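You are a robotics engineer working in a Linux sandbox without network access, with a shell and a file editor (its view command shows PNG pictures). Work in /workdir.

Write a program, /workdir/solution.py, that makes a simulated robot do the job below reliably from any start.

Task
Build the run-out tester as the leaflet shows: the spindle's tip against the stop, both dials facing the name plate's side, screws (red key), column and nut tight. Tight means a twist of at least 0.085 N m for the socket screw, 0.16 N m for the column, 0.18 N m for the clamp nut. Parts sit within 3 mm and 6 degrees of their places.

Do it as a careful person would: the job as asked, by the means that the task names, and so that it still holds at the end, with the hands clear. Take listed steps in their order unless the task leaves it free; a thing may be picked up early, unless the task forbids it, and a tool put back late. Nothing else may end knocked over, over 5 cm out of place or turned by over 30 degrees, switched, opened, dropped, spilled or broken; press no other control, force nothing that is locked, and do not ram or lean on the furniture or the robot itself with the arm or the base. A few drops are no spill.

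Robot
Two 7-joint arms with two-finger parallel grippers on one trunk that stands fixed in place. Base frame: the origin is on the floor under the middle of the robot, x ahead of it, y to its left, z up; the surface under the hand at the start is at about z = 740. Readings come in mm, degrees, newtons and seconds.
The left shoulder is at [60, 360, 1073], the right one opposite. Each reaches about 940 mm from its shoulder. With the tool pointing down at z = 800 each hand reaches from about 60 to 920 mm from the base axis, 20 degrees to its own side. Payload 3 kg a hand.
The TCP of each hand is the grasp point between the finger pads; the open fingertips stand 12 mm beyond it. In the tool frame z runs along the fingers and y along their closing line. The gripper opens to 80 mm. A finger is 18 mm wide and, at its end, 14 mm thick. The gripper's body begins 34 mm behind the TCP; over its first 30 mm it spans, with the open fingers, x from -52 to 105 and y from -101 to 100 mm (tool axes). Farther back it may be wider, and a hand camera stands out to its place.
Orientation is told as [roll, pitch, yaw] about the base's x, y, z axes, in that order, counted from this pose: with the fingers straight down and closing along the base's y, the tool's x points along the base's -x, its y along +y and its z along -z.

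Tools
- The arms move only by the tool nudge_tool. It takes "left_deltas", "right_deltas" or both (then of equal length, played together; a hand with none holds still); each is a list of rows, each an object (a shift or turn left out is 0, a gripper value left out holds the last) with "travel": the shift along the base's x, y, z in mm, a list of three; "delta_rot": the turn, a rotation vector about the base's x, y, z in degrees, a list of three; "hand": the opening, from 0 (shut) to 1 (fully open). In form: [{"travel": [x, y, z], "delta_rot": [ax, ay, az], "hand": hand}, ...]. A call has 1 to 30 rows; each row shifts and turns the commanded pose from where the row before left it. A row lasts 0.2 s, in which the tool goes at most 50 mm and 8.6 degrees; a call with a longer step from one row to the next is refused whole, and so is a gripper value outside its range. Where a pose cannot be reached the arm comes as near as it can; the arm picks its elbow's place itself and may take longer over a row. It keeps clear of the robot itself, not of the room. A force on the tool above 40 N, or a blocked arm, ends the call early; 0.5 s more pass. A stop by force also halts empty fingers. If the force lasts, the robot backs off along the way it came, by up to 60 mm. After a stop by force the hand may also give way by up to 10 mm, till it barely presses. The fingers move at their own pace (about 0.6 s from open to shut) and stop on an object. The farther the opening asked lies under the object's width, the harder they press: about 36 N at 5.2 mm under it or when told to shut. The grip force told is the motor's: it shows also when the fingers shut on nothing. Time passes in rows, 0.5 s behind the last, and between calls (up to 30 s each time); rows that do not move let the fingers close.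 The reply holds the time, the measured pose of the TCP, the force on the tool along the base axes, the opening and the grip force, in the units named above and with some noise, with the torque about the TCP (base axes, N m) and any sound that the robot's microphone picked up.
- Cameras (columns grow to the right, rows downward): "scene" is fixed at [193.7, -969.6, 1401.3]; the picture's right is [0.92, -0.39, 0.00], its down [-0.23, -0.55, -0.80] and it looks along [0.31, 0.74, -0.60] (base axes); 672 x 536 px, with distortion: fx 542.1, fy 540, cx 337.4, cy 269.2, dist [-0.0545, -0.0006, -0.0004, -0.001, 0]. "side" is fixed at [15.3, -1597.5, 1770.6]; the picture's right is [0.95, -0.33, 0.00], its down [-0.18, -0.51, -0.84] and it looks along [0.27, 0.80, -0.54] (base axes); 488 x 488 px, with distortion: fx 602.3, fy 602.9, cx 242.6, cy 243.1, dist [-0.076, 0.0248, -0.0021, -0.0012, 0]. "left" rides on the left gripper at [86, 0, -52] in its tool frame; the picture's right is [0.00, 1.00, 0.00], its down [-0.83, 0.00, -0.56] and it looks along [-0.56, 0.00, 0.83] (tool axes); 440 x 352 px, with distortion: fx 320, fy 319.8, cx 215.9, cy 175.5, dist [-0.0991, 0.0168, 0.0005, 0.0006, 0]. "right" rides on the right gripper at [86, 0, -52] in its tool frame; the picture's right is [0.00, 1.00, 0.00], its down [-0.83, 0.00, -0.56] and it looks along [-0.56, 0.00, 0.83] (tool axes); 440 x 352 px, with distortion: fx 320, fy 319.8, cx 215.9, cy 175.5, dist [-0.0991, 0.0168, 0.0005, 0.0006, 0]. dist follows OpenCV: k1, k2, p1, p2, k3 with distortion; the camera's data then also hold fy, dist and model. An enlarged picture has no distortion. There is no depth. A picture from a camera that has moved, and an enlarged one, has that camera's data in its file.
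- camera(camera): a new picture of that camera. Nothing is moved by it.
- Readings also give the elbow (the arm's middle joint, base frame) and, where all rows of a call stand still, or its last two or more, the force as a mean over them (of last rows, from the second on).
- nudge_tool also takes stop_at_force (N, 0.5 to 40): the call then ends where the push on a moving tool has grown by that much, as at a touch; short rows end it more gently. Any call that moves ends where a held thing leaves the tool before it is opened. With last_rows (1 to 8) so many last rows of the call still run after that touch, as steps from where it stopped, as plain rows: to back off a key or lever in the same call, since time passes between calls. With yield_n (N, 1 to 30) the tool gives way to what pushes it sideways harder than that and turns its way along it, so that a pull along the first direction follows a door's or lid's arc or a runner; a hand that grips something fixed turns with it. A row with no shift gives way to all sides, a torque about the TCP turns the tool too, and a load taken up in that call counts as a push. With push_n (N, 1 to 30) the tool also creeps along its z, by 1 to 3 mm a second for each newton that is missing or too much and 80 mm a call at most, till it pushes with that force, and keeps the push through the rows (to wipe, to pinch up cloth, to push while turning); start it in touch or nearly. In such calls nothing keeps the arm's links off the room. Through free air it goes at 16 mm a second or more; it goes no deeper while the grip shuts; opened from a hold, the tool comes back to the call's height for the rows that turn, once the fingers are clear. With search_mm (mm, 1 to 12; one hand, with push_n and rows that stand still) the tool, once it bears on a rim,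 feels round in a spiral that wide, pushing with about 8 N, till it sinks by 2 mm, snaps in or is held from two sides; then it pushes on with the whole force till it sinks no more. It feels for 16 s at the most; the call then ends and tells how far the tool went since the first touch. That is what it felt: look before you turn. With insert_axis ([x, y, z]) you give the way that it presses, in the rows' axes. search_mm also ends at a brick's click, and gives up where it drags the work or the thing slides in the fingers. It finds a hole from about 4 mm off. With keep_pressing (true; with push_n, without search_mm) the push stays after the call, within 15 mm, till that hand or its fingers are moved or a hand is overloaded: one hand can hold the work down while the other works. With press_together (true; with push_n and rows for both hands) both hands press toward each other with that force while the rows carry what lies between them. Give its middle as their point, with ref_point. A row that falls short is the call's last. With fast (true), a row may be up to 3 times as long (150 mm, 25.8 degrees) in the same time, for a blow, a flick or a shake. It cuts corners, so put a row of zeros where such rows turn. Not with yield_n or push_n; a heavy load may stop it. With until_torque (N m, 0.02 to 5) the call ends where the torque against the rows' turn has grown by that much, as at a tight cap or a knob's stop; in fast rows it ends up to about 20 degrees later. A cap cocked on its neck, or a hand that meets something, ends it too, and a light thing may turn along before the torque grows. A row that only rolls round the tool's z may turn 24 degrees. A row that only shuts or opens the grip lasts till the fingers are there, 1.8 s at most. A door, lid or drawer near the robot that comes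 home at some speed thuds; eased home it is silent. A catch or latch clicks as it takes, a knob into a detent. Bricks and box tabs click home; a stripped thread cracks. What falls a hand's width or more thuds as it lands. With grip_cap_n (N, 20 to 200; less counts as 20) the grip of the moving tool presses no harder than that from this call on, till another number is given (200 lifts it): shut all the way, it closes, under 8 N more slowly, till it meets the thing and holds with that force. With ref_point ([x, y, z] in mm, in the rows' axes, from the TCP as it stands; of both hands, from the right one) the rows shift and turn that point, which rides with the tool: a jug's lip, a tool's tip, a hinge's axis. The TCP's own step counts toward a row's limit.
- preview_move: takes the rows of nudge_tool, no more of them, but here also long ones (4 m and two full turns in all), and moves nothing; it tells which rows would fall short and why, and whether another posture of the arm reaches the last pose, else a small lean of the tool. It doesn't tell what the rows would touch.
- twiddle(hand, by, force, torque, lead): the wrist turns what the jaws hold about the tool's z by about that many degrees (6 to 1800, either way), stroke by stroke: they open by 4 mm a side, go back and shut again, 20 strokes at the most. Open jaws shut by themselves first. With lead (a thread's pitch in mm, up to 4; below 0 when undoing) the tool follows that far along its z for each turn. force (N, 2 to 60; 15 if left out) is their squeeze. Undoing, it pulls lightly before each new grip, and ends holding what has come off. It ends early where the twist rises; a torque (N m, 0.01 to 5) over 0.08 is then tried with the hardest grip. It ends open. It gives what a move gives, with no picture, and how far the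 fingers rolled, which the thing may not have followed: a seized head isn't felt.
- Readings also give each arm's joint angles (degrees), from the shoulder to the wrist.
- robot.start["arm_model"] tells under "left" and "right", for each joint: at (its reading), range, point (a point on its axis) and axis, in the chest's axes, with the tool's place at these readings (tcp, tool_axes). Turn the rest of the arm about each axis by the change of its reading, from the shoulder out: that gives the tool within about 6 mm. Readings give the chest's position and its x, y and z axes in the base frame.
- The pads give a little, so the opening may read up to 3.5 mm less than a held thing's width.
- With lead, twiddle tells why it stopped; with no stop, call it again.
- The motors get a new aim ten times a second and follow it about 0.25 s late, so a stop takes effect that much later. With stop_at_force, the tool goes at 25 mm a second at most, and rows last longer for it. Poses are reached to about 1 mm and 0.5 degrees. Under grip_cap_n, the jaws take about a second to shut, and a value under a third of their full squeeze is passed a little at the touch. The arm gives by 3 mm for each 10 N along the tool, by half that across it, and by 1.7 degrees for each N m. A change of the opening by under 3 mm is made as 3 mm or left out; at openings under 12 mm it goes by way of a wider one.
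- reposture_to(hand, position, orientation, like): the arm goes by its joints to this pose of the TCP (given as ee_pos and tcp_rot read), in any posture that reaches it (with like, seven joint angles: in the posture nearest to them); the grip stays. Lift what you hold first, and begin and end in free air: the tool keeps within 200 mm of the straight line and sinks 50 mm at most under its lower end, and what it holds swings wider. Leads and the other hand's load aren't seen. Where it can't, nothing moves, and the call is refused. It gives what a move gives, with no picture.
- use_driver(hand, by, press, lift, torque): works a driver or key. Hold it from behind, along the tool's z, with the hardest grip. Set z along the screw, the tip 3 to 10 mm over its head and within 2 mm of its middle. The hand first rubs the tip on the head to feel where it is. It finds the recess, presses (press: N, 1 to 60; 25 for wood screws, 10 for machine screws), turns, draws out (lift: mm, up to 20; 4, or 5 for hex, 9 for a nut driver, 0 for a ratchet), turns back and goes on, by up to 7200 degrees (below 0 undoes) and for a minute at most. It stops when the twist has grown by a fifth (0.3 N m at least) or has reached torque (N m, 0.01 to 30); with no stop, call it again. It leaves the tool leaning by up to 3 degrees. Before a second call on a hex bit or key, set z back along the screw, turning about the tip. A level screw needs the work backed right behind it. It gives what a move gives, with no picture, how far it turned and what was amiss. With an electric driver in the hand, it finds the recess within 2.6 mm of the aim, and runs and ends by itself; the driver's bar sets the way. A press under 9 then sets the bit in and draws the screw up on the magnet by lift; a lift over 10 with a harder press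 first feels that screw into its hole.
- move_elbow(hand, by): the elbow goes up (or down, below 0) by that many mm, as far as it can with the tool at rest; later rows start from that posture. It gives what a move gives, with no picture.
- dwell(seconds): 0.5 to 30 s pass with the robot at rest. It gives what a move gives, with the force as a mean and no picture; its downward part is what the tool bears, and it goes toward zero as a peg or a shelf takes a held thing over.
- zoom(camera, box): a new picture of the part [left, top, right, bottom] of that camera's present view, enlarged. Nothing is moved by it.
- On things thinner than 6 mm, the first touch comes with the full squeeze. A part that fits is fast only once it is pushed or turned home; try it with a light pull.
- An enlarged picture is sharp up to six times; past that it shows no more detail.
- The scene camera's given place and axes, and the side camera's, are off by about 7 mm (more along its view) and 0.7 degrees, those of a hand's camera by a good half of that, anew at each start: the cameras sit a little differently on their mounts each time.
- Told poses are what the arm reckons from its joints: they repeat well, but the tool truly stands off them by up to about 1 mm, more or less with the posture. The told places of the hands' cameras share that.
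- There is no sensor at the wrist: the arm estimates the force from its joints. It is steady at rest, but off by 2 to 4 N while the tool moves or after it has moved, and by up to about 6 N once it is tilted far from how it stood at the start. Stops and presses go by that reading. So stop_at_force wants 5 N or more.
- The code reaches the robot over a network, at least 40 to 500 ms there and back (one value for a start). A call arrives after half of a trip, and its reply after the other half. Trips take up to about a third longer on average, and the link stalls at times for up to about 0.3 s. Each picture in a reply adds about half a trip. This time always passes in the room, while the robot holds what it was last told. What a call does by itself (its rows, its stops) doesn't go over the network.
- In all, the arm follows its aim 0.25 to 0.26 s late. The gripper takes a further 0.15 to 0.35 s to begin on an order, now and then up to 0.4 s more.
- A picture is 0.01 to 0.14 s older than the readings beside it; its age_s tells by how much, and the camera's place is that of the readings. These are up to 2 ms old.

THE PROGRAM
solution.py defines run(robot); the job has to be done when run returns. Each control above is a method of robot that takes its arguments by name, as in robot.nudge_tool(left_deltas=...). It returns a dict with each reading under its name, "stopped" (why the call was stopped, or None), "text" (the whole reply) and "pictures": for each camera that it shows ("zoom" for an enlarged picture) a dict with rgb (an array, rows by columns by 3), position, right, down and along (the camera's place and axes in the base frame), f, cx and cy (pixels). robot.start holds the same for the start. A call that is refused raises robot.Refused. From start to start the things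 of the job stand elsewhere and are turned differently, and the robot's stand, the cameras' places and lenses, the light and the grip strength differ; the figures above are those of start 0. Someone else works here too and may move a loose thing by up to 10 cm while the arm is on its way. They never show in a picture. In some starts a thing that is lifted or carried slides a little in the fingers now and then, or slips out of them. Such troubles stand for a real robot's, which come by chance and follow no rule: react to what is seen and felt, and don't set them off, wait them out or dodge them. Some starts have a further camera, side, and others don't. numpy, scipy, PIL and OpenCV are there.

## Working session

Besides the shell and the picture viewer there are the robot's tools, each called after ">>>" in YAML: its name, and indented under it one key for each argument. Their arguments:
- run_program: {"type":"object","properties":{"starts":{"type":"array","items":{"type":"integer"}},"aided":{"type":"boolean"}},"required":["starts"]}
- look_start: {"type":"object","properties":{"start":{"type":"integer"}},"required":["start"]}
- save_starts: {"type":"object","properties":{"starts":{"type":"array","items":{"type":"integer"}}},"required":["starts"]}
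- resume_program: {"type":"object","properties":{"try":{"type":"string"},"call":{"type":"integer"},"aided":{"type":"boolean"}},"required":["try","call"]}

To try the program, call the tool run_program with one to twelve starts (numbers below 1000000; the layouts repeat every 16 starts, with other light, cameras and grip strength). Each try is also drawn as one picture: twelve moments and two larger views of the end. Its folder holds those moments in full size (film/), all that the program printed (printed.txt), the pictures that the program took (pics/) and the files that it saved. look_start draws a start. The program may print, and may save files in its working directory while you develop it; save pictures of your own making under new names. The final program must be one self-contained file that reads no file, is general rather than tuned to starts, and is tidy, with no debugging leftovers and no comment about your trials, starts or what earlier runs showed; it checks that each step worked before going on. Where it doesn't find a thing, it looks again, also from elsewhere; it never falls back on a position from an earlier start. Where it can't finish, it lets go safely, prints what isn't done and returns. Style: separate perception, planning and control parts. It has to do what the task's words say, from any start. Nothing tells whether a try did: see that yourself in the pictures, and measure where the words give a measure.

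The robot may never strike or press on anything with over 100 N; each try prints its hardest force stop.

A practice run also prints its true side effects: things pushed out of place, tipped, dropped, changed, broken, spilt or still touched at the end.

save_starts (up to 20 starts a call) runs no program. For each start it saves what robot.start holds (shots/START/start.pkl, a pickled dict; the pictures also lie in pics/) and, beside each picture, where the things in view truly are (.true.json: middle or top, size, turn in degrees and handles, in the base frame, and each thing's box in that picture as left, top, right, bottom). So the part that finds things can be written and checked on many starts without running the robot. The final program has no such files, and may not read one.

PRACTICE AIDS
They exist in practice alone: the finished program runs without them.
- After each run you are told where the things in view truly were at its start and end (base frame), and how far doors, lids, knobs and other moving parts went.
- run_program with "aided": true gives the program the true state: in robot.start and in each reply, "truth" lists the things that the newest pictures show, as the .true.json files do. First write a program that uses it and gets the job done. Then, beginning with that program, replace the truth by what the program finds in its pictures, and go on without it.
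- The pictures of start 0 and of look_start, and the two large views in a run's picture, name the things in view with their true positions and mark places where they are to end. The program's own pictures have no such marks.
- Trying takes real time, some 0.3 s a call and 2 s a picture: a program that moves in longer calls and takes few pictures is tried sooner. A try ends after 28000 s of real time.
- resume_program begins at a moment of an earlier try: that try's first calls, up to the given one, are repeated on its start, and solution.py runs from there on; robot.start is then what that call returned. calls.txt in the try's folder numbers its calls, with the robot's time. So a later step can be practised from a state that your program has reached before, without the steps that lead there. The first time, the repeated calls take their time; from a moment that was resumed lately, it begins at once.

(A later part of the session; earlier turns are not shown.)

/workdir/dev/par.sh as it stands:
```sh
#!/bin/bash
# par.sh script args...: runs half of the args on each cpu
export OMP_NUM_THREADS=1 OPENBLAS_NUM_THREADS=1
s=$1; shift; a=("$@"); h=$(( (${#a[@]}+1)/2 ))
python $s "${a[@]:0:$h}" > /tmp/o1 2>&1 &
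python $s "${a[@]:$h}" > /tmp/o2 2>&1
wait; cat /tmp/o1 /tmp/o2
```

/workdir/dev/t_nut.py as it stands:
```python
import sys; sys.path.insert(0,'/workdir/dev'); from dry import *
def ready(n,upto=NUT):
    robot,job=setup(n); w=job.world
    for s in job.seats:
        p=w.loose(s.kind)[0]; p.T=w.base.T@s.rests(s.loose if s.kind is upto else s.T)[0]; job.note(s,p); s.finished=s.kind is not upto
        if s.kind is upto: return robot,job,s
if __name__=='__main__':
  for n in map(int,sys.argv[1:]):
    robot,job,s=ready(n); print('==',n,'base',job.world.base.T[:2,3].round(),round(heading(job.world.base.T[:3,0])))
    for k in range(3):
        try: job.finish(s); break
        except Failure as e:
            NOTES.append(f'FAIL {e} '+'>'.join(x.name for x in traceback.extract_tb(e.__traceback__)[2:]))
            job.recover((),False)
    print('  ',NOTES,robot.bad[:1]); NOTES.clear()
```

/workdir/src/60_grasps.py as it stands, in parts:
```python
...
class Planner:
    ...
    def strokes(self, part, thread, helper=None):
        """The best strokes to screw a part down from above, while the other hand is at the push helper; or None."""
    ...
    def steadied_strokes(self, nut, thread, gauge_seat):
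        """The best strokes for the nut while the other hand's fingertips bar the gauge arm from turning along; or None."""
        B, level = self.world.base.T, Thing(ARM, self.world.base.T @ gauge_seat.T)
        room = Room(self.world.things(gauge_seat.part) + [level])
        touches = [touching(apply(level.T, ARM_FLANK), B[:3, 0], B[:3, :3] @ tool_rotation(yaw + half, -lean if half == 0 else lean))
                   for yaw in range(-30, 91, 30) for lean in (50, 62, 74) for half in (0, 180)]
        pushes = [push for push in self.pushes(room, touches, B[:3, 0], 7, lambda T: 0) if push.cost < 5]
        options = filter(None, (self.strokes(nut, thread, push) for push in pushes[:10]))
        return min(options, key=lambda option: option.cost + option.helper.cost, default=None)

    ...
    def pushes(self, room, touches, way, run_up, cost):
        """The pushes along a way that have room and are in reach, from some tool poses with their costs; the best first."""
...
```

```bash
cd /workdir && python - <<'E'
import sys,re; sys.path.insert(0,'dev'); from edit import sub
sub('src/60_grasps.py',("for yaw in range(-30, 91, 30) for lean in (50, 62, 74) for half","for yaw in range(0, 91, 15) for lean in (52, 62, 72, 82) for half"),
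('''        pushes = [push for push in self.pushes(room, touches, B[:3, 0], 7, lambda T: 0) if push.cost < 5]
        options = filter(None, (self.strokes(nut, thread, push) for push in pushes[:10]))
''','''        pushes = self.pushes(room, touches, B[:3, 0], 7, lambda T: 0)
        options = filter(None, (self.strokes(nut, thread, push) for push in pushes if push.cost < 5))
'''))
E
dev/par.sh dev/t_nut.py $(seq 0 15) | paste - - | cut -c1-200; time C=10.5 dev/par.sh dev/dry.py $(seq 4 15) 2>&1 | grep -v steady | cut -c1-170
```

```text
== 0 base [ 395. -119.] 90	   ['steady 2s left 120.0 right lean62 c0.1 camz-0.9'] []
== 1 base [413.  79.] -12	   ['steady 3s right 112.5 left lean82 c0.4 camz1.0'] []
== 2 base [449.  22.] 127	   ['steady 2s right 97.5 left lean62 c0.2 camz-0.9'] []
== 3 base [382. -38.] 88	   ['steady 3s left 112.5 right lean62 c0.2 camz-0.9'] []
== 4 base [450.  71.] 9	   ['steady 4s right 120.0 left lean82 c0.4 camz1.0'] []
== 5 base [425.  63.] -59	   ['steady 3s left 112.5 right lean82 c0.4 camz1.0'] []
== 6 base [560.  -7.] -175	   ['steady 2s right 112.5 left lean62 c0.5 camz-0.9'] []
== 7 base [577.  45.] -95	   ['steady 2s left 120.0 right lean62 c0.9 camz-0.9'] []
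== 8 base [527.  -7.] 99	   ['steady 2s left 112.5 right lean62 c0.1 camz-0.9'] []
== 9 base [509.  56.] -12	   ['steady 4s right 112.5 left lean82 c0.5 camz1.0'] []
== 10 base [437. -50.] -146	   ['steady 3s right 112.5 left lean62 c0.7 camz-0.9'] []
== 11 base [444.  44.] -163	   ['steady 3s right 112.5 left lean62 c0.3 camz-0.9'] []
== 12 base [449.  22.] -12	   ['steady 4s right 112.5 left lean82 c0.4 camz1.0'] []
== 13 base [457.  20.] -14	   ['steady 4s right 112.5 left lean82 c0.5 camz1.0'] []
== 14 base [528.  27.] -69	   ['steady 3s right 112.5 left lean82 c0.8 camz1.0'] []
== 15 base [485. -38.] 141	   ['steady 2s right 112.5 left lean62 c0.2 camz-0.9'] []
== layout 4
   plan socket screw tilt82 1s None
   aside socket screw 2s 5.4 l w21 o33 lean0 c0.1 | l w21 o33 lean2 c0.0 rough
   FAIL put in the dial: no clear way was found @put_in>bring>fetch>uncover>locate>seen>_confirm>arm_for>park>travel
   FAIL put in the dial: no clear way was found @put_in>bring>fetch>uncover>locate>seen>_confirm>arm_for>park>travel
   sim 1243s calls 607 pics 95 repost 106 cpu 43
== layout 5
   plan socket screw tilt82 4s None
   aside socket screw 5s 7.2 l w23 o35 lean20 c1.4 | l w23 o35 lean30 c0.7 rough
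   plan clamp nut tilt34 4s None
   aside clamp nut 4s 2.9 r w32 o44 lean33 c1.5 | r w32 o44 lean27 c0.5
   sim 1262s calls 633 pics 93 repost 112 cpu 63
== layout 6
   plan socket screw tilt82 4s 13.0 l w10 o22 lean37 c1.1 | l w10 o22 lean45 c9.8
   aside socket screw 7s 6.1 l w15 o27 lean20 c0.7 | l w15 o27 lean12 c0.1 rough
   plan dial tilt77 0s None
   aside dial 1s None
   FAIL put in the dial: no grasp of the dial was found @put_in>bring>fetch>uncover
   plan dial tilt77 0s None
   aside dial 1s None
   FAIL put in the dial: no grasp of the dial was found @put_in>bring>fetch>uncover
   plan dial tilt77 0s None
   aside dial 1s None
   FAIL put in the dial: no grasp of the dial was found @put_in>bring>fetch>uncover
   sim 1149s calls 545 pics 94 repost 88 cpu 43
== layout 7
   FAIL put in the vee block: no clear way was found @put_in>bring>travel
   FAIL put in the vee block: no clear way was found @put_in>bring>travel
   FAIL put in the vee block: no clear way was found @put_in>bring>travel
   plan socket screw tilt82 1s None
   aside socket screw 2s 4.5 l w23 o35 lean0 c0.0 | l w23 o35 lean2 c0.2 rough
   sim 1195s calls 601 pics 88 repost 99 cpu 34
== layout 8
   plan socket screw tilt82 1s None
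   aside socket screw 3s 5.0 l w20 o32 lean0 c0.7 | l w20 o32 lean0 c0.1 rough
   plan socket screw tilt82 4s None
   aside socket screw 1s 3.3 l w14 o26 lean0 c0.1 | l w14 o26 lean0 c0.0 rough
   aside dial 3s 3.0 r w41 o53 lean6 c0.8 | r w41 o53 lean30 c0.6
   FAIL tighten the clamp nut: no clear way was found @tighten>__enter__>fingers_at>travel
   plan dial tilt90 3s 10.5 r w41 o53 lean30 c1.6 | l w18 o30 lean0 c0.0 HO lean60
   sim 1370s calls 693 pics 99 repost 116 cpu 45
== layout 9
   plan socket screw tilt82 1s None
   aside socket screw 7s 5.1 l w23 o35 lean0 c0.0 | l w23 o35 lean3 c0.4 rough
   FAIL put in the dial: no clear way was found @put_in>bring>fetch>uncover>locate>seen>_confirm>arm_for>park>travel
   FAIL put in the dial: no clear way was found @put_in>bring>fetch>uncover>locate>seen>_confirm>arm_for>park>travel
   sim 1226s calls 606 pics 95 repost 103 cpu 50
== layout 10
   plan socket screw tilt82 6s 11.0 r w6 o18 lean7 c0.2 | l w10 o22 lean15 c0.6 HO lean52
   aside socket screw 2s 4.2 r w10 o22 lean8 c0.0 | r w10 o22 lean8 c0.0
   aside dial 3s 6.3 r w24 o36 lean20 c1.4 | r w24 o31 lean19 c1.9 rough
   plan column tilt95 2s None
   aside column 4s 4.0 r w44 o56 lean0 c0.1 | r w44 o56 lean2 c0.6 rough
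   plan clamp nut tilt0 5s None
   aside clamp nut 3s 1.2 r w32 o44 lean15 c0.9 | r w32 o44 lean15 c0.1
   sim 1357s calls 665 pics 97 repost 126 cpu 70
== layout 11
   plan vee block tilt90 2s 11.7 l w53 o65 lean30 c1.7 | r w30 o42 lean30 c1.9 HO lean52
   aside vee block 1s 3.3 l w30 o42 lean30 c1.0 | l w30 o42 lean30 c0.6
   plan socket screw tilt82 6s 10.9 l w6 o18 lean7 c1.7 | r w10 o22 lean15 c0.4 HO lean52
   plan socket screw tilt82 1s None
   aside socket screw 2s None
   FAIL put in the socket screw: no grasp of the socket screw was found @put_in>bring>fetch>uncover
   plan socket screw tilt82 1s None
   aside socket screw 2s None
   FAIL put in the socket screw: no grasp of the socket screw was found @put_in>bring>fetch>uncover
   plan socket screw tilt82 1s None
   aside socket screw 2s None
   FAIL put in the socket screw: no grasp of the socket screw was found @put_in>bring>fetch>uncover
   plan dial tilt90 2s None
   aside dial 1s 6.0 r w41 o53 lean0 c1.8 | r w41 o53 lean0 c1.0
   sim 1287s calls 622 pics 94 repost 112 cpu 61
== layout 12
   plan socket screw tilt82 5s 15.3 l w10 o17 lean22 c2.7 | l w10 o22 lean60 c11.1
   aside socket screw 2s 5.0 l w10 o17 lean7 c2.4 | l w10 o22 lean8 c0.1
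   FAIL put in the dial: no clear way was found @put_in>bring>fetch>uncover>locate>seen>_confirm>arm_for>park>travel
   FAIL put in the dial: no clear way was found @put_in>bring>fetch>uncover>locate>seen>_confirm>arm_for>park>travel
   sim 1281s calls 626 pics 95 repost 105 cpu 71
== layout 13
   plan socket screw tilt82 1s None
   aside socket screw 2s None
   FAIL put in the socket screw: no grasp of the socket screw was found @put_in>bring>fetch>uncover
   plan socket screw tilt82 0s None
   aside socket screw 1s 8.8 l w23 o27 lean20 c3.9 | l w23 o35 lean14 c0.2 rough
   plan socket screw tilt82 1s None
   aside socket screw 2s None
   FAIL put in the socket screw: no grasp of the socket screw was found @put_in>bring>fetch>uncover
   plan socket screw tilt82 1s None
   aside socket screw 2s None
   FAIL put in the socket screw: no grasp of the socket screw was found @put_in>bring>fetch>uncover
   plan socket screw tilt82 1s None
   aside socket screw 2s None
   FAIL put in the socket screw: no grasp of the socket screw was found @put_in>bring>fetch>uncover
   FAIL put in the dial: no clear way was found @put_in>bring>fetch>uncover>locate>seen>_confirm>arm_for>park>travel
   FAIL put in the dial: no clear way was found @put_in>bring>fetch>uncover>locate>seen>_confirm>arm_for>park>travel
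   plan dial tilt90 0s None
   aside dial 1s 3.6 r w62 o74 lean0 c0.0 | r w62 o74 lean0 c0.0 rough
   sim 1253s calls 608 pics 102 repost 113 cpu 46
== layout 14
   plan socket screw tilt82 1s None
   aside socket screw 2s 5.7 l w21 o33 lean0 c0.1 | l w21 o33 lean2 c0.3 rough
   FAIL put in the dial: no clear way was found @put_in>bring>fetch>uncover>locate>seen>_confirm>arm_for>park>travel
   FAIL put in the dial: no clear way was found @put_in>bring>fetch>uncover>locate>seen>_confirm>arm_for>park>travel
   sim 1254s calls 616 pics 95 repost 104 cpu 46
== layout 15
   sim 1205s calls 581 pics 89 repost 95 cpu 36
real	5m30.631s
user	10m6.608s
sys	0m0.262s
```

```bash
cd /workdir && wc -l src/*.py && ls dev && nproc && free -g
```

```text
    12 src/00_head.py
   305 src/10_geometry.py
   183 src/20_models.py
    78 src/25_leaflet.py
   199 src/30_view.py
   121 src/35_fit.py
   358 src/40_search.py
   111 src/50_kinematics.py
   176 src/55_world.py
   442 src/60_grasps.py
   109 src/70_control.py
   116 src/75_motion.py
   412 src/80_looking.py
   146 src/85_handling.py
   125 src/88_fitting.py
    94 src/89_tightening.py
   167 src/90_task.py
  3154 total
b.sh
build.py
cmp.py
collect.py
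dbg.py
debug.py
dry.py
edit.py
lg.py
lib.py
measure.py
mini.py
mkworlds.py
mont.py
mount0.pkl
par.sh
rv.py
show.py
t_conf.py
t_fix.py
t_nut.py
t_plan.py
truth.py
why.py
whynot.py
x_all.py
x_exp.py
x_ins.py
x_near.py
x_pop.py
x_rep.py
x_survey.py
x_vee.py
2
               total        used        free      shared  buff/cache   available
Mem:               3           0           3           0           0           3
Swap:              0           0           0
```

```bash
cd /workdir && cat src/00_head.py src/55_world.py src/60_grasps.py
```

```text
"""Builds the run-out tester with two arms and their hand cameras."""

import contextlib
import itertools
from collections import Counter
from dataclasses import dataclass, field, replace
from functools import cached_property, lru_cache

import cv2
import numpy as np
from scipy.spatial import ConvexHull, cKDTree
from scipy.spatial.transform import Rotation
# ======================================================================================
# Planning: what is on the bench, and the room that it leaves
# ======================================================================================

class Failure(Exception):
    """A step did not work."""


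def over(fixture, points):
    """Which points lie over the base or a board."""
    half = (98, 73) if fixture.kind is BASE else (133, 153)
    return (np.abs(apply(inverse(fixture.T), points)[..., :2]) < half).all(axis=-1)


class World:
    """The things on the bench, as far as they are known."""

    def __init__(self):
        self.base = Thing(BASE)
        self.boards, self.scenery = [], []
        self.parts = [Thing(kind) for kind in PARTS for _ in range(kind.count)]
        self.built = []

    @property
    def fixtures(self):
        return [self.base] + self.boards + self.scenery

    def known(self, *but):
        return [part for part in self.parts if part.T is not None and part not in but]

    def things(self, *but):
        return [thing for thing in self.fixtures + self.parts if thing.T is not None and thing not in but]

    def loose(self, kind=None):
        return [part for part in self.parts if part not in self.built and kind in (None, part.kind)]

    def holders(self, kind):
        return [board.T @ T for board in self.boards for holder, T in HOLDERS.get(kind, ()) if board.kind is holder]

    def in_holder(self, part):
        return any((np.array(unlike(part.kind, part.T, T)) < (4.5, 4)).all() for T in self.holders(part.kind))

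    def unseen(self):
        """Stand-ins, in their holders, for the parts whose place is not known."""
        return [Thing(part.kind, T) for part in self.parts if part.T is None for T in self.holders(part.kind)]

    def move(self, fixture, T):
        """Gives a fixture a new pose; what is built on the base, or lies on a board, goes with it."""
        riders = self.built if fixture is self.base else \
            [part for part in self.known(*self.built) if over(fixture, part.centre) and part.centre[2] < BOARD_Z + 58]
        for part in riders:
            part.T = T @ inverse(fixture.T) @ part.T
        fixture.T = T

    @property
    def front(self):
        """The x at which the boards begin, a little way in from the bench's edge."""
        return min(apply(board.T, board.shape.corners)[:, 0].min() for board in self.boards)

    def near_edge(self, point):
        return point[0] < self.front + 70

    def on_bench(self, points):
        """Which points lie near the boards or the base, and not before the bench's edge."""
        near = [thing.shape.distance(apply(inverse(thing.T), points)) < 170 for thing in self.boards + [self.base]]
        return np.any(near, axis=0) & (points[:, 0] > self.front - 60)

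    def set_down(self, part):
        """Corrects the lean and the height of a part that all but rests on a board or the bench."""
        down, bottoms = -part.T[2, :3], part.shape.bottoms
        if part.kind.round:
            bottoms = np.column_stack([np.outer(np.hypot(*bottoms.T[:2]), unit(down[:2] + 1e-9)), bottoms[:, 2]])
        bottom = part.T[:3, :3] @ bottoms[np.argmax(bottoms @ down)]
        if angle_between(bottom, -Z) < max(3.5, 120 / part.shape.radius):
            part.T = pose(part.centre, aligning(bottom, -Z) @ part.T[:3, :3]) @ pose(-part.shape.centre)
        corners = apply(part.T, part.shape.corners)
        height = (corners[:, 2] - self.floor(corners)).min()
        if -3 < height < 1.2:
            part.T = shifted(part.T, -height * Z)

    def floor(self, points):
        """The height of the bench, the board or the base under each point."""
        return np.select([over(fixture, points) for fixture in [self.base] + self.boards], [BASE_Z, BOARD_Z, BOARD_Z], TABLE_Z)


class Room:
    """The free room among some things, and beside the links of an arm."""

    def __init__(self, things, links=np.zeros((0, 3))):
        self.links = links
        self.items = [(thing.shape, inverse(thing.T), apply(thing.T, thing.shape.skin)) for thing in things]
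        self.lows = np.array([skin.min(0) for *_, skin in self.items]).reshape(-1, 3)
        self.highs = np.array([skin.max(0) for *_, skin in self.items]).reshape(-1, 3)

    def near(self, low, high):
        return [self.items[i] for i in np.flatnonzero(((self.lows < high) & (self.highs > low)).all(axis=1))]

    def around(self, shape, T, most=15.0):
        """How far a shape at a pose is from everything, up to most; below 0 it collides."""
        corners, back = apply(T, shape.corners), inverse(T)
        low, high = corners.min(0) - most, corners.max(0) + most
        least = min(most, corners[:, 2].min() - TABLE_Z)
        if len(self.links):
            least = min(least, shape.distance(apply(back, self.links)).min() - LINK_RADIUS)
        for other, other_back, skin in self.near(low, high):
            if least < -1:
                break
            skin = skin[((skin > low) & (skin < high)).all(axis=1)]
            least = min(least, other.distance(apply(other_back, corners)).min(),
                        shape.distance(apply(back, skin)).min() if len(skin) else most)
        return least

    def around_links(self, links, most=15.0):
        """The same for the links of an arm."""
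        reach = LINK_RADIUS + most
        gaps = [reach, links[:, 2].min() - TABLE_Z]
        for other, back, skin in self.near(links.min(0) - reach, links.max(0) + reach):
            close = links[other.distance(apply(back, links)) < reach]
            if len(close):
                gaps.append(np.linalg.norm(skin[::4, None] - close, axis=2).min() if other.radius < 200 else
                            other.distance(apply(back, close)).min())
        if len(self.links):
            gaps.append(np.linalg.norm(links[:, None] - self.links, axis=2).min() - LINK_RADIUS)
        return min(gaps) - LINK_RADIUS

    def hides(self, point, eye):
        low, high = np.minimum(point, eye), np.maximum(point, eye)
        return any(shape.hides(apply(back, [point]), apply(back, eye), 1.0)[0] for shape, back, _ in self.near(low, high))

    def posture(self, chain, T):
        """The easiest posture that reaches a pose with its links clear, or None."""
        return next((q for q in chain.postures(T) if self.around_links(chain.links(q)) > 12), None)


def lying_on(part, others):
    """Those of the others that lifting the part would lift or tip."""
    def hit(other):
        room = Room([other])
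        now = room.around(part.shape, shifted(part.T, 3 * Z))
        return min(room.around(part.shape, shifted(part.T, rise * Z)) for rise in (7, 12, 20, 35)) < min(now, -1.0) \
            or now < -2.5

    return [other for other in others if other.centre[2] > part.centre[2] - 8 and hit(other)]


def at_rest(shape, R):
    """The rotation nearest to R in which a shape can lie."""
    bottoms = shape.bottoms @ R.T
    return aligning(bottoms[np.argmin(bottoms[:, 2])], -Z) @ R


def resting_places(world, part, level, count=16):
    """Poses in which a part, turned as level, could be laid on a board or between the two with free room round it."""
    body = (part.shape.skin - part.shape.centre) @ level.T
    plan_view = thinned(body * (1, 1, 0), 5)
    things = world.things(part) + world.unseen()
    skins = np.vstack([apply(thing.T, thing.shape.skin) for thing in things])
    right, left = sorted(board.centre[1] for board in world.boards)
    on_boards = [apply(board.T, (x, y, 0)) for board in world.boards for x in range(-105, 106, 15) for y in range(-120, 121, 15)]
    between = [(x, y, TABLE_Z) for x in range(400, 680, 15) for y in np.arange(right, left, 15)]
    rated = []
    for spots in (np.array(on_boards), np.array(between)):
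        empty = [thing.shape.distance(apply(inverse(thing.T), spots + 5 * Z)) > 3 for thing in things]
        spots = spots[np.all(empty, axis=0) & (spots[:, 0] > max(400, world.front + 70))]
        if len(spots):
            clutter = cKDTree(skins[skins[:, 2] > spots[0, 2] - 3, :2])
            away = np.linalg.norm(spots - part.centre, axis=1)
            for yaw in (0, 45, -45, 90, -90):
                outline = plan_view @ turn(Z, yaw).T
                free = clutter.query((spots[:, None] + outline)[..., :2], distance_upper_bound=45)[0].min(axis=1).clip(0, 45)
                rated += [(away[i] / 25 - free[i], spots[i], yaw) for i in np.flatnonzero((free > 8) & (away > 40))]
    chosen = []
    for _, spot, yaw in sorted(rated, key=lambda entry: entry[0]):
        if len(chosen) < count and all(np.linalg.norm(spot - other) > 40 or yaw != turned for other, turned in chosen):
            chosen.append((spot, yaw))
    return [pose(spot - body[:, 2].min() * Z, turn(Z, yaw) @ level) @ pose(-part.shape.centre) for spot, yaw in chosen]
# ======================================================================================
# Planning: how a part is taken, handed over and put in
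# ======================================================================================

STAND_OFF = 45.0            # the straight way into and out of a grasp
FINGER_GAPS = ((6.0, 0.0), (3.5, 0.5), (2.0, 1.3))      # between each open finger and the part, with its cost
PAD_SPOTS = ((0, 3, 0.0), (0, 6, 0.2), (0, 8, 0.6), (0, 9.5, 1.2), (4.5, 7.5, 1.0), (-4.5, 7.5, 1.0))
HAND_OVER_COST = 3.5
HOVER = 10.0                # how far a part hangs over the first touch while it is looked at


def along_axis(width, *stations):
    """Pinches across a round part, for (place on its axis, cost) pairs."""
    return [((0, 0, z), Y, width, cost) for z, cost in stations]


# Where a part can be pinched: (point, closing line, width, cost).
PINCHES = {
    VEE: [((0, -2, 19), X, 14, 0), ((0, -26, 4.7), X, 14, 1.2), ((0, 0, 24), Y, 30, 0.4), ((0, -11.5, 5), Y, 53, 1.5),
          ((0, 10, 17), Z, 34, 1.2), ((0, -10, 17), Z, 34, 1.2), ((0, -28, 4.7), Z, 9.4, 1.5)],
    SCREW: along_axis(9.9, (19, 0), (20, 0.3)) + along_axis(5.7, (5, 0.2), (3, 0.4)) + [((0, 0, 11), Z, 22, 1.5)],
    KEY: [((0, 0, 104.5), Y, 15, 0), ((0, 0, 70), Y, 5.2, 2), ((0, 0, 70), X, 5.2, 2)],
    ROD: along_axis(8, (86, 0), (70, 0.2), (50, 0.3)),
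    STOP: along_axis(12, (41, 0), (28, 0.3)) + along_axis(8, (4, 1)),
    SPINDLE: along_axis(8, *((z, abs(z - 78) / 50) for z in range(36, 101, 8))) + along_axis(11.8, (127, 0.8)),
    COLUMN: along_axis(18, (62, 0), (66, 0.3), (70, 1), (48, 0.1), (35, 0), (24, 0)) + along_axis(28.6, (6, 1))
    + along_axis(7.6, (84, 2.5)),
    SLEEVE: along_axis(28, (42, 0), (45, 0.3), (25, 0), (11, 0.2)) + [((0, 0, 25), Z, 50, 1.2)],
    ARM: [((0, y, 6), X, 32, abs(y + 30) / 40) for y in (-48, -34, -17, 0)]
    + [((x, -70, 6), Y, 20, 1.5) for x in (-27, 27)] + [((0, y, 6), Z, 12, 1) for y in (-70, -48, -17)],
    WASHER: along_axis(28, (4, 0)) + [((8, 0, 4), Z, 8, 0.6)],
    NUT: along_axis(32.4, (12.5, 0), (15, 0.3)) + along_axis(20, (2.5, 1)) + [((0, 0, 10), Z, 20, 0.8)],
    DIAL: [((0, 0, z), Y, 18.2, 0) for z in (2, 9)] + [((0, 0, 0), turn(Y, a) @ X, 41, 0.3 + abs(a) / 60) for a in (0, 25, -25, 50, -50)]
    + [((0, 0, -37), turn(Z, a) @ X, 8, 0.9) for a in range(0, 180, 15)],
}


@dataclass(eq=False)
class Grasp:
    """A way to hold a part: T is the tool's pose in the part's frame. A family differs only in the way of approach."""
    T: np.ndarray
    width: float
    cost: float
    rough: bool = False
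    family: tuple = ()

    @property
    def coaxial(self):
        return self.T[2, 2] < -0.9985 and np.hypot(*self.T[:2, 3]) < 2.5


@lru_cache(maxsize=None)
def grasps(kind):
    """The grasps that a kind's pinches allow, from all sides."""
    found = []
    for point, closing, width, cost in PINCHES[kind]:
        angles = range(0, 360, 15) if not kind.round or point[0] else (0,) if closing is Z else range(0, 181, 15)
        for angle, side in itertools.product(angles, (1, -1)):
            approach = turn(closing, angle) @ frame(closing, -Z)[:, 0]
            R = frame(approach, np.cross(side * closing, approach))
            found += [Grasp(pose(point - R @ (x, 0, z), R), width, cost + extra + 0.15 * (angle % 90 != 0),
                            family=(point, width, x, z)) for x, z, extra in PAD_SPOTS]
    return found


def rough_grasps(part):
    """Grasps from above at any angle, in which the part turns as the jaws shut: good enough to drag it out."""
    found, skin = [], apply(part.T, part.shape.skin)
    offsets = np.arange(-part.shape.radius - 3, part.shape.radius + 4, 2.5 if part.shape.radius < 15 else 6)
    for yaw, pitch, offset in itertools.product(range(0, 360, 15), (0, 20, -20), offsets):
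        R = tool_rotation(yaw, pitch)
        T = pose(part.centre + offset * unit(R[:, 0] * (1, 1, 0)), R)
        T[2, 3] += skin[:, 2].min() + 0.5 - apply(T, hand_shape(10).corners)[:, 2].min()
        between = apply(inverse(T), skin)
        between = between[np.abs(between[:, 0]) < 9.5]
        if len(between) and np.ptp(between[:, 0]) > 6 and np.ptp(between[:, 1]) < 62:
            T = T @ pose(Y * (between[:, 1].min() + between[:, 1].max()) / 2)
            found.append(Grasp(inverse(part.T) @ T, np.ceil(np.ptp(between[:, 1])),
                               1 + abs(offset) / part.shape.radius + np.ptp(between[:, 1]) / part.shape.radius, True))
    return found


@lru_cache(maxsize=None)
def way_is_free(kind, grasp, finger_gap):
    """Whether the open fingers get in and out past the part itself, and only the pads touch it when they shut."""
    skin, hand = apply(inverse(grasp.T), kind.shape.skin), hand_shape(grasp.width + 2 * finger_gap)
    return (grasp.rough or hand_shape(grasp.width + 2).distance(skin).min() > 0.3) and \
        all(hand.distance(skin + d * Z).min() > 0.6 * min(finger_gap, 3.5) for d in (0, 8, 18, 30, STAND_OFF))


def same_poses(kind, T, step=15):
    """The poses that a part cannot tell from T; those of a round part include the ones with a level y axis."""
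    if not kind.round:
        return kind.likenesses(T)
    level = lambda P: pose(P[:3, 3], frame(P[:3, 2], Z if abs(P[2, 2]) < 0.99 else X))
    return [level(P) @ spin(Z, angle) for P in kind.likenesses(T) for angle in range(0, 360, step)]


@dataclass(eq=False)
class Contact:
    """An arm's tool at a part, with the opening at which it comes or goes and its posture."""
    arm: object
    grasp: Grasp
    part_pose: np.ndarray
    opening: float
    posture: np.ndarray
    cost: float

    @property
    def T(self):
        return self.part_pose @ self.grasp.T


@dataclass
class Plan:
    """Take, give and receive (None without a hand-over), and put."""
    cost: float
< truncated lines 306-379 >
...and, T, 1) > -0.5 and way_is_free(self.kind, grasp, finger_gap):
                free = 5.0
                for step in [shifted(T, Z * z) for z in (4, 15, *range(30, int(self.rise), 20))] + \
                            [backed(T, d) for d in (12, 25, STAND_OFF)]:
                    free = min(free, self.room.around(hand, step, 5)) if free > 0.5 else free
                if free > 0.5:
                    cost += 0.12 * (5 - free) ** 2 + (self.soft.items != [] and self.soft.around(hand, T, 1) < 0)
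                    best = min(best, (cost, grasp.width + 2 * finger_gap))
        if best[1] and self.entry is not None and \
                self.room.hides(self.mouths[p] + 2 * Z, apply(T, CAMERA_IN_TOOL[:3, 3]) + self.rise * Z):
            return best[0] + 3, best[1]
        return best

    def best(self, grasp, arm):
        """The best contact of an arm by a grasp, or None."""
        best, bounds = None, self.bounds[grasp]
        for p in np.argsort(bounds):
            if bounds[p] + 0.15 >= (best.cost if best else np.inf):
                break
            T = self.poses[p] @ grasp.T
            cost, opening = self.fit(grasp, p)
            cost += bounds[p] + shunning(self.shunned, arm, T)
            if cost < (best.cost if best else np.inf):
                q = self.room.posture(arm.chain, T)
                if q is not None and cost + arm.chain.strain(q) < (best.cost if best else np.inf):
                    best = Contact(arm, grasp, self.poses[p], opening, q, cost + arm.chain.strain(q))
        return best


class Planner:
    """Finds the cheapest way to bring a part to one of some poses."""

    def __init__(self, world, arms):
        self.world, self.arms = world, arms
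        self.shunned = []       # pairs of an arm and a tool pose that have failed

    def plan(self, part, goals, entry, coaxial=False):
        """The best plan, or None. coaxial: the tool has to be in line with the part when it is put in."""
        takes = Site(part.kind, grasps(part.kind), same_poses(part.kind, part.T), self.world.things(part), shunned=self.shunned)
        puts = self.puts(part, goals, entry, coaxial)
        best = self.direct(takes, puts)
        if best is None or best.cost > HAND_OVER_COST + 1:
            limit = best.cost if best else np.inf
            best = self.handed(self.contacts(takes, 0.8, limit), puts, limit) or best
        return best

    def pass_on(self, arm, goals, entry, coaxial):
        """A plan in which an arm hands the part that it holds to the other, or None."""
        held = Contact(arm, arm.grasp, arm.load.T, arm.pinch + 7, arm.joints, 0)
        return self.handed([(0, held)], self.puts(arm.load, goals, entry, coaxial), np.inf)

    def puts(self, part, goals, entry, coaxial):
        ways = [grasp for grasp in grasps(part.kind) if grasp.coaxial or not coaxial]
        return Site(part.kind, ways, goals, self.world.things(part), entry)

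    def aside(self, part):
        """A plan to lay a part down in the open, or None."""
        kind, things = part.kind, self.world.things(part)
        places = resting_places(self.world, part, at_rest(part.shape, part.T[:3, :3]))
        for ways, poses in ((grasps(kind), same_poses(kind, part.T)), (rough_grasps(part), [part.T])):
            ways = [Grasp(inverse(part.T) @ P @ grasp.T, grasp.width, grasp.cost, grasp.rough)
                    for P in poses for grasp in ways if (P @ grasp.T)[2, 2] < -0.7]
            if ways and places:
                plan = self.direct(Site(kind, ways, [part.T], things, shunned=self.shunned), Site(kind, ways, places, things))
                if plan:
                    return plan
        return None

    def put(self, arm, goals, entry=None):
        """The best contact at one of some poses for the part that an arm holds, or None."""
        part, grasp = arm.load, arm.grasp
        return Site(part.kind, [grasp], goals, self.world.things(part), entry).best(grasp, arm) if goals else None

    def strokes(self, part, thread, helper=None):
        """The best strokes to screw a part down from above, while the other hand is at the push helper; or None."""
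        things, hand, step = self.world.things(part), hand_shape(thread.opening), 7.5
        room = Room(things) if helper is None else \
            Room(things + [Thing(hand_kind(0), helper.T)], helper.arm.chain.links(helper.posture))
        arms = [arm for arm in self.arms if helper is None or arm is not helper.arm]
        needed = 2 if helper is None else 4
        tools = [pose(apply(part.T, thread.grip_height * Z), tool_rotation(-step * k)) for k in range(round(360 / step))]
        free = [all(room.around(hand, shifted(T, z * Z), 5) > needed for z in (-thread.length, 0, 15)) for T in tools]
        options = []
        for arm, first in itertools.product(arms, range(1, len(tools))[::2]):
            way_in = helper is None or all(room.around(hand, shifted(tools[first], z * Z)) > 12 for z in (STAND_OFF, 90, 140))
            q = start = room.posture(arm.chain, tools[first]) if free[first - 1] and free[first] and way_in else None
            strain = 0.0
            for count in range(1, 17 if q is not None else 0):
                k = (first + count) % len(tools)
                q = arm.chain.trace(q, [tools[k]]) if free[k] else None
                if q is None or arm.chain.margin(q)[6] < 12:
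                    break
                strain = max(strain, arm.chain.strain(q), arm.chain.strain(start))
                options.append(Strokes(strain - count * step / 40, arm, start, tools[first], count * step, helper))
        return min((option for option in options if option.span >= 40), key=lambda option: option.cost, default=None)

    def steadied_strokes(self, nut, thread, gauge_seat):
        """The best strokes for the nut while the other hand's fingertips bar the gauge arm from turning along; or None."""
        B, level = self.world.base.T, Thing(ARM, self.world.base.T @ gauge_seat.T)
        room = Room(self.world.things(gauge_seat.part) + [level])
        touches = [touching(apply(level.T, ARM_FLANK), B[:3, 0], B[:3, :3] @ tool_rotation(yaw + half, -lean if half == 0 else lean))
                   for yaw in range(0, 91, 15) for lean in (52, 62, 72, 82) for half in (0, 180)]
        pushes = self.pushes(room, touches, B[:3, 0], 7, lambda T: 0)
        options = filter(None, (self.strokes(nut, thread, push) for push in pushes if push.cost < 5))
        return min(options, key=lambda option: option.cost + option.helper.cost, default=None)

    def spindle_push(self, seat):
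        """The best push on the spindle's thick end that ends with the spindle home; or None."""
        B = self.world.base.T
        end = apply(B @ seat.T, seat.kind.shape.corners[:, 2].max() * Z)
        touches = [touching(end, -B[:3, 0], B[:3, :3] @ turn(Y, lean) @ tool_rotation(yaw)) for yaw in (0, 180) for lean in (0, 15, 30, 42)]
        return next(iter(self.pushes(Room(self.world.things(seat.part)), touches, -B[:3, 0], 9, lambda T: angle_between(T[:3, 2], -Z) / 60)), None)

    def pushes(self, room, touches, way, run_up, cost):
        """The pushes along a way that have room and are in reach, from some tool poses with their costs; the best first."""
        found = []
        for T in touches:
            start = shifted(T, -run_up * way)
            if all(room.around(hand_shape(0), backed(start, d), 5) > 3 for d in (0, 12, 25, STAND_OFF)) and \
                    room.around(hand_shape(0), shifted(T, -2 * way), 2) > 1:
                for arm in self.arms:
                    q = room.posture(arm.chain, start)
                    if q is not None and room.posture(arm.chain, backed(start, STAND_OFF)) is not None:
                        found.append(Push(cost(T) + arm.chain.strain(q) + shunning(self.shunned, arm, T), arm, q, T, run_up * way))
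        return sorted(found, key=lambda push: push.cost)

    def crossing(self, contact):
        """The cost of reaching over to the other arm's side."""
        return max(0.0, -contact.T[1, 3] * np.sign(contact.arm.chain.points[1, 1]) + 60) / 150

    def direct(self, takes, puts):
        """The best plan in which one hand takes and puts the part, or None."""
        bound = lambda grasp: 1.5 * grasp.cost + takes.least[grasp] + puts.least[grasp]
        best = None
        for grasp in sorted(puts.least, key=bound):
            if bound(grasp) + 0.3 >= (best.cost if best else np.inf):
                break
            for arm in self.arms:
                take = takes.best(grasp, arm)
                put = take and puts.best(grasp, arm)
                if put:
                    cost = 1.5 * grasp.cost + take.cost + put.cost + self.crossing(take)
                    if best is None or cost < best.cost:
                        best = Plan(cost, take, put)
        return best

    def contacts(self, site, weight, limit):
        """The best few contacts of each family at a site, with their costs; the grasp's own counts by weight."""
        bound = lambda grasp: weight * grasp.cost + site.least[grasp]
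        found, taken = [], Counter()
        for grasp in sorted(site.least, key=bound):
            if bound(grasp) + HAND_OVER_COST >= limit:
                break
            if taken[grasp.family] < 8:
                contacts = list(filter(None, (site.best(grasp, arm) for arm in self.arms)))
                found += [(weight * grasp.cost + contact.cost + self.crossing(contact), contact) for contact in contacts]
                taken[grasp.family] += bool(contacts)
        return found

    def handed(self, takes, site, limit):
        """The best plan with a hand-over from one of the rated contacts takes that costs less than limit, or None."""
        puts = takes and self.contacts(site, 1.2, limit - min(cost for cost, _ in takes))
        if not puts:
            return None
        turns = same_poses(site.kind, np.eye(4), 45)
        tools = np.array([[P @ put.grasp.T for P in turns] for _, put in puts])
        widths = np.array([[put.grasp.width] for _, put in puts])
        costs = np.array([[cost + a + HAND_OVER_COST for a, _ in puts] for cost, _ in takes])
        possible = np.array([tips_apart(take.grasp, tools, widths) & [[put.arm is not take.arm] for _, put in puts]
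                             for _, take in takes]) & (costs < limit)[:, :, None]
        choices = np.argwhere(possible)
        best, tried = None, 0
        for t, p, k in choices[np.argsort(costs[choices[:, 0], choices[:, 1]], kind="stable")][:6000]:
            (_, take), (_, put), cost = takes[t], puts[p], costs[t, p]
            if cost + 0.3 >= limit or tried > (10 if best else 60):
                break
            tightness, opening = hands_apart(take.grasp, put.grasp, tuple(turns[k].ravel()))
            if cost + tightness < limit:
                tried += 1
                meeting = self.meeting(site, take, put, turns[k], opening)
                if meeting and cost + tightness + meeting[0].cost + meeting[1].cost < limit:
                    limit = cost + tightness + meeting[0].cost + meeting[1].cost
                    best = Plan(limit, take, put, *meeting)
        return best

    def meeting(self, site, take, put, P, opening):
        """The two contacts of a hand-over, low over a free spot of the bench; or None."""
        room = site.room
        giver, taker = take.grasp.T[:3, 2], (P @ put.grasp.T)[:3, 2]
        across = -np.sign(take.arm.chain.points[1, 1]) * Y
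        level = frame(across, -Z) @ frame(giver - taker, giver + taker).T

        def contacts(point, R):
            T = pose(point, R) @ pose(-take.grasp.T[:3, 3])
            found = []
            for arm, grasp, part_pose, width in ((take.arm, take.grasp, T, take.grasp.width + 7), (put.arm, put.grasp, T @ P, opening)):
                tool = part_pose @ grasp.T
                free = min(each.around(hand_shape(width), tool, 25) for each in (room, site.soft))
                q = room.posture(arm.chain, tool) if free > 20 else None
                if q is None or room.posture(arm.chain, backed(tool, STAND_OFF)) is None:
                    return None
                found.append(Contact(arm, grasp, part_pose, width, q,
                                     0.5 * arm.chain.strain(q) + 0.4 * max(tool[2, 2] + 0.7, 0)))
            links = [contact.arm.chain.links(contact.posture) for contact in found]
            return found if Room([], links[0]).around_links(links[1]) > 10 else None

        rolls = (0, 30, -30, 60, -60) if angle_between(giver, taker) < 150 else range(0, 360, 45)
        turns = [turn(Z, yaw) @ turn(Y, roll) @ level for yaw in (0, 30, -30) for roll in rolls]
        rated = [(found[0].cost + found[1].cost, R) for R, found in ((R, contacts((480, 0, 980), R)) for R in turns) if found]
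        spots = sorted(itertools.product((420, 480, 540), (-180, -90, 0, 90, 180), (860, 900, 940, 980)),
                       key=lambda p: p[2] - min(np.linalg.norm(p[:2] - self.world.base.centre[:2]), 170) + 0.1 * abs(p[1]))
        for cost, R in sorted(rated, key=lambda entry: entry[0])[:1]:
            for spot in spots:
                found = contacts(spot, R)
                if found and found[0].cost + found[1].cost < cost + 0.4:
                    return found
        return None


def tips_apart(giver, tools, widths):
    """A quick test of many tool poses on a part: whether their fingertips stay off those of a hand that holds it."""
    T = inverse(giver.T) @ tools
    apart = T[..., 2, 2] < 0.55
    for x, side, out, z in itertools.product((-6.5, 0, 6.5), (-1, 1), (1, 12), (12, 2)):
        p = T[..., :3, 3] + x * T[..., :3, 0] + (side * (widths / 2 + out))[..., None] * T[..., :3, 1] + z * T[..., :3, 2]
        apart &= (np.abs(p[..., 0]) > 10.5) | (p[..., 2] > 13) | (np.abs(np.abs(p[..., 1]) - giver.width / 2 - 7) > 9)
    return apart


@lru_cache(maxsize=None)
def hands_apart(giver, taker, likeness):
    """The cost of the tightness between two hands on one part, and the opening for the one that takes it."""
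    T = inverse(giver.T) @ np.reshape(likeness, (4, 4)) @ taker.T
    if T[2, 2] > 0.55:
        return np.inf, None
    high = shifted(np.eye(4), 2 * TABLE_Z * Z)
    for finger_gap, cost in FINGER_GAPS[:2]:
        free = 6.0
        moves = [(giver.width, taker.width + 2 * finger_gap, backed(T, d)) for d in (0, 10, 22, STAND_OFF)]
        moves += [(giver.width + 7, taker.width, shifted(T, d * Z)) for d in (0, 10, 22, STAND_OFF)]
        for giver_opening, taker_opening, P in moves:
            if free > 2.4:
                free = min(free, hand_room(round(giver_opening)).around(hand_shape(taker_opening), high @ P, 6))
        if free > 2.4:
            return cost + 0.15 * (6 - free) ** 2, taker.width + 2 * finger_gap
    return np.inf, None


@lru_cache(maxsize=None)
def hand_room(opening):
    """The room round a hand that stands far above the bench."""
    return Room([Thing(hand_kind(opening), pose(2 * TABLE_Z * Z))])
```

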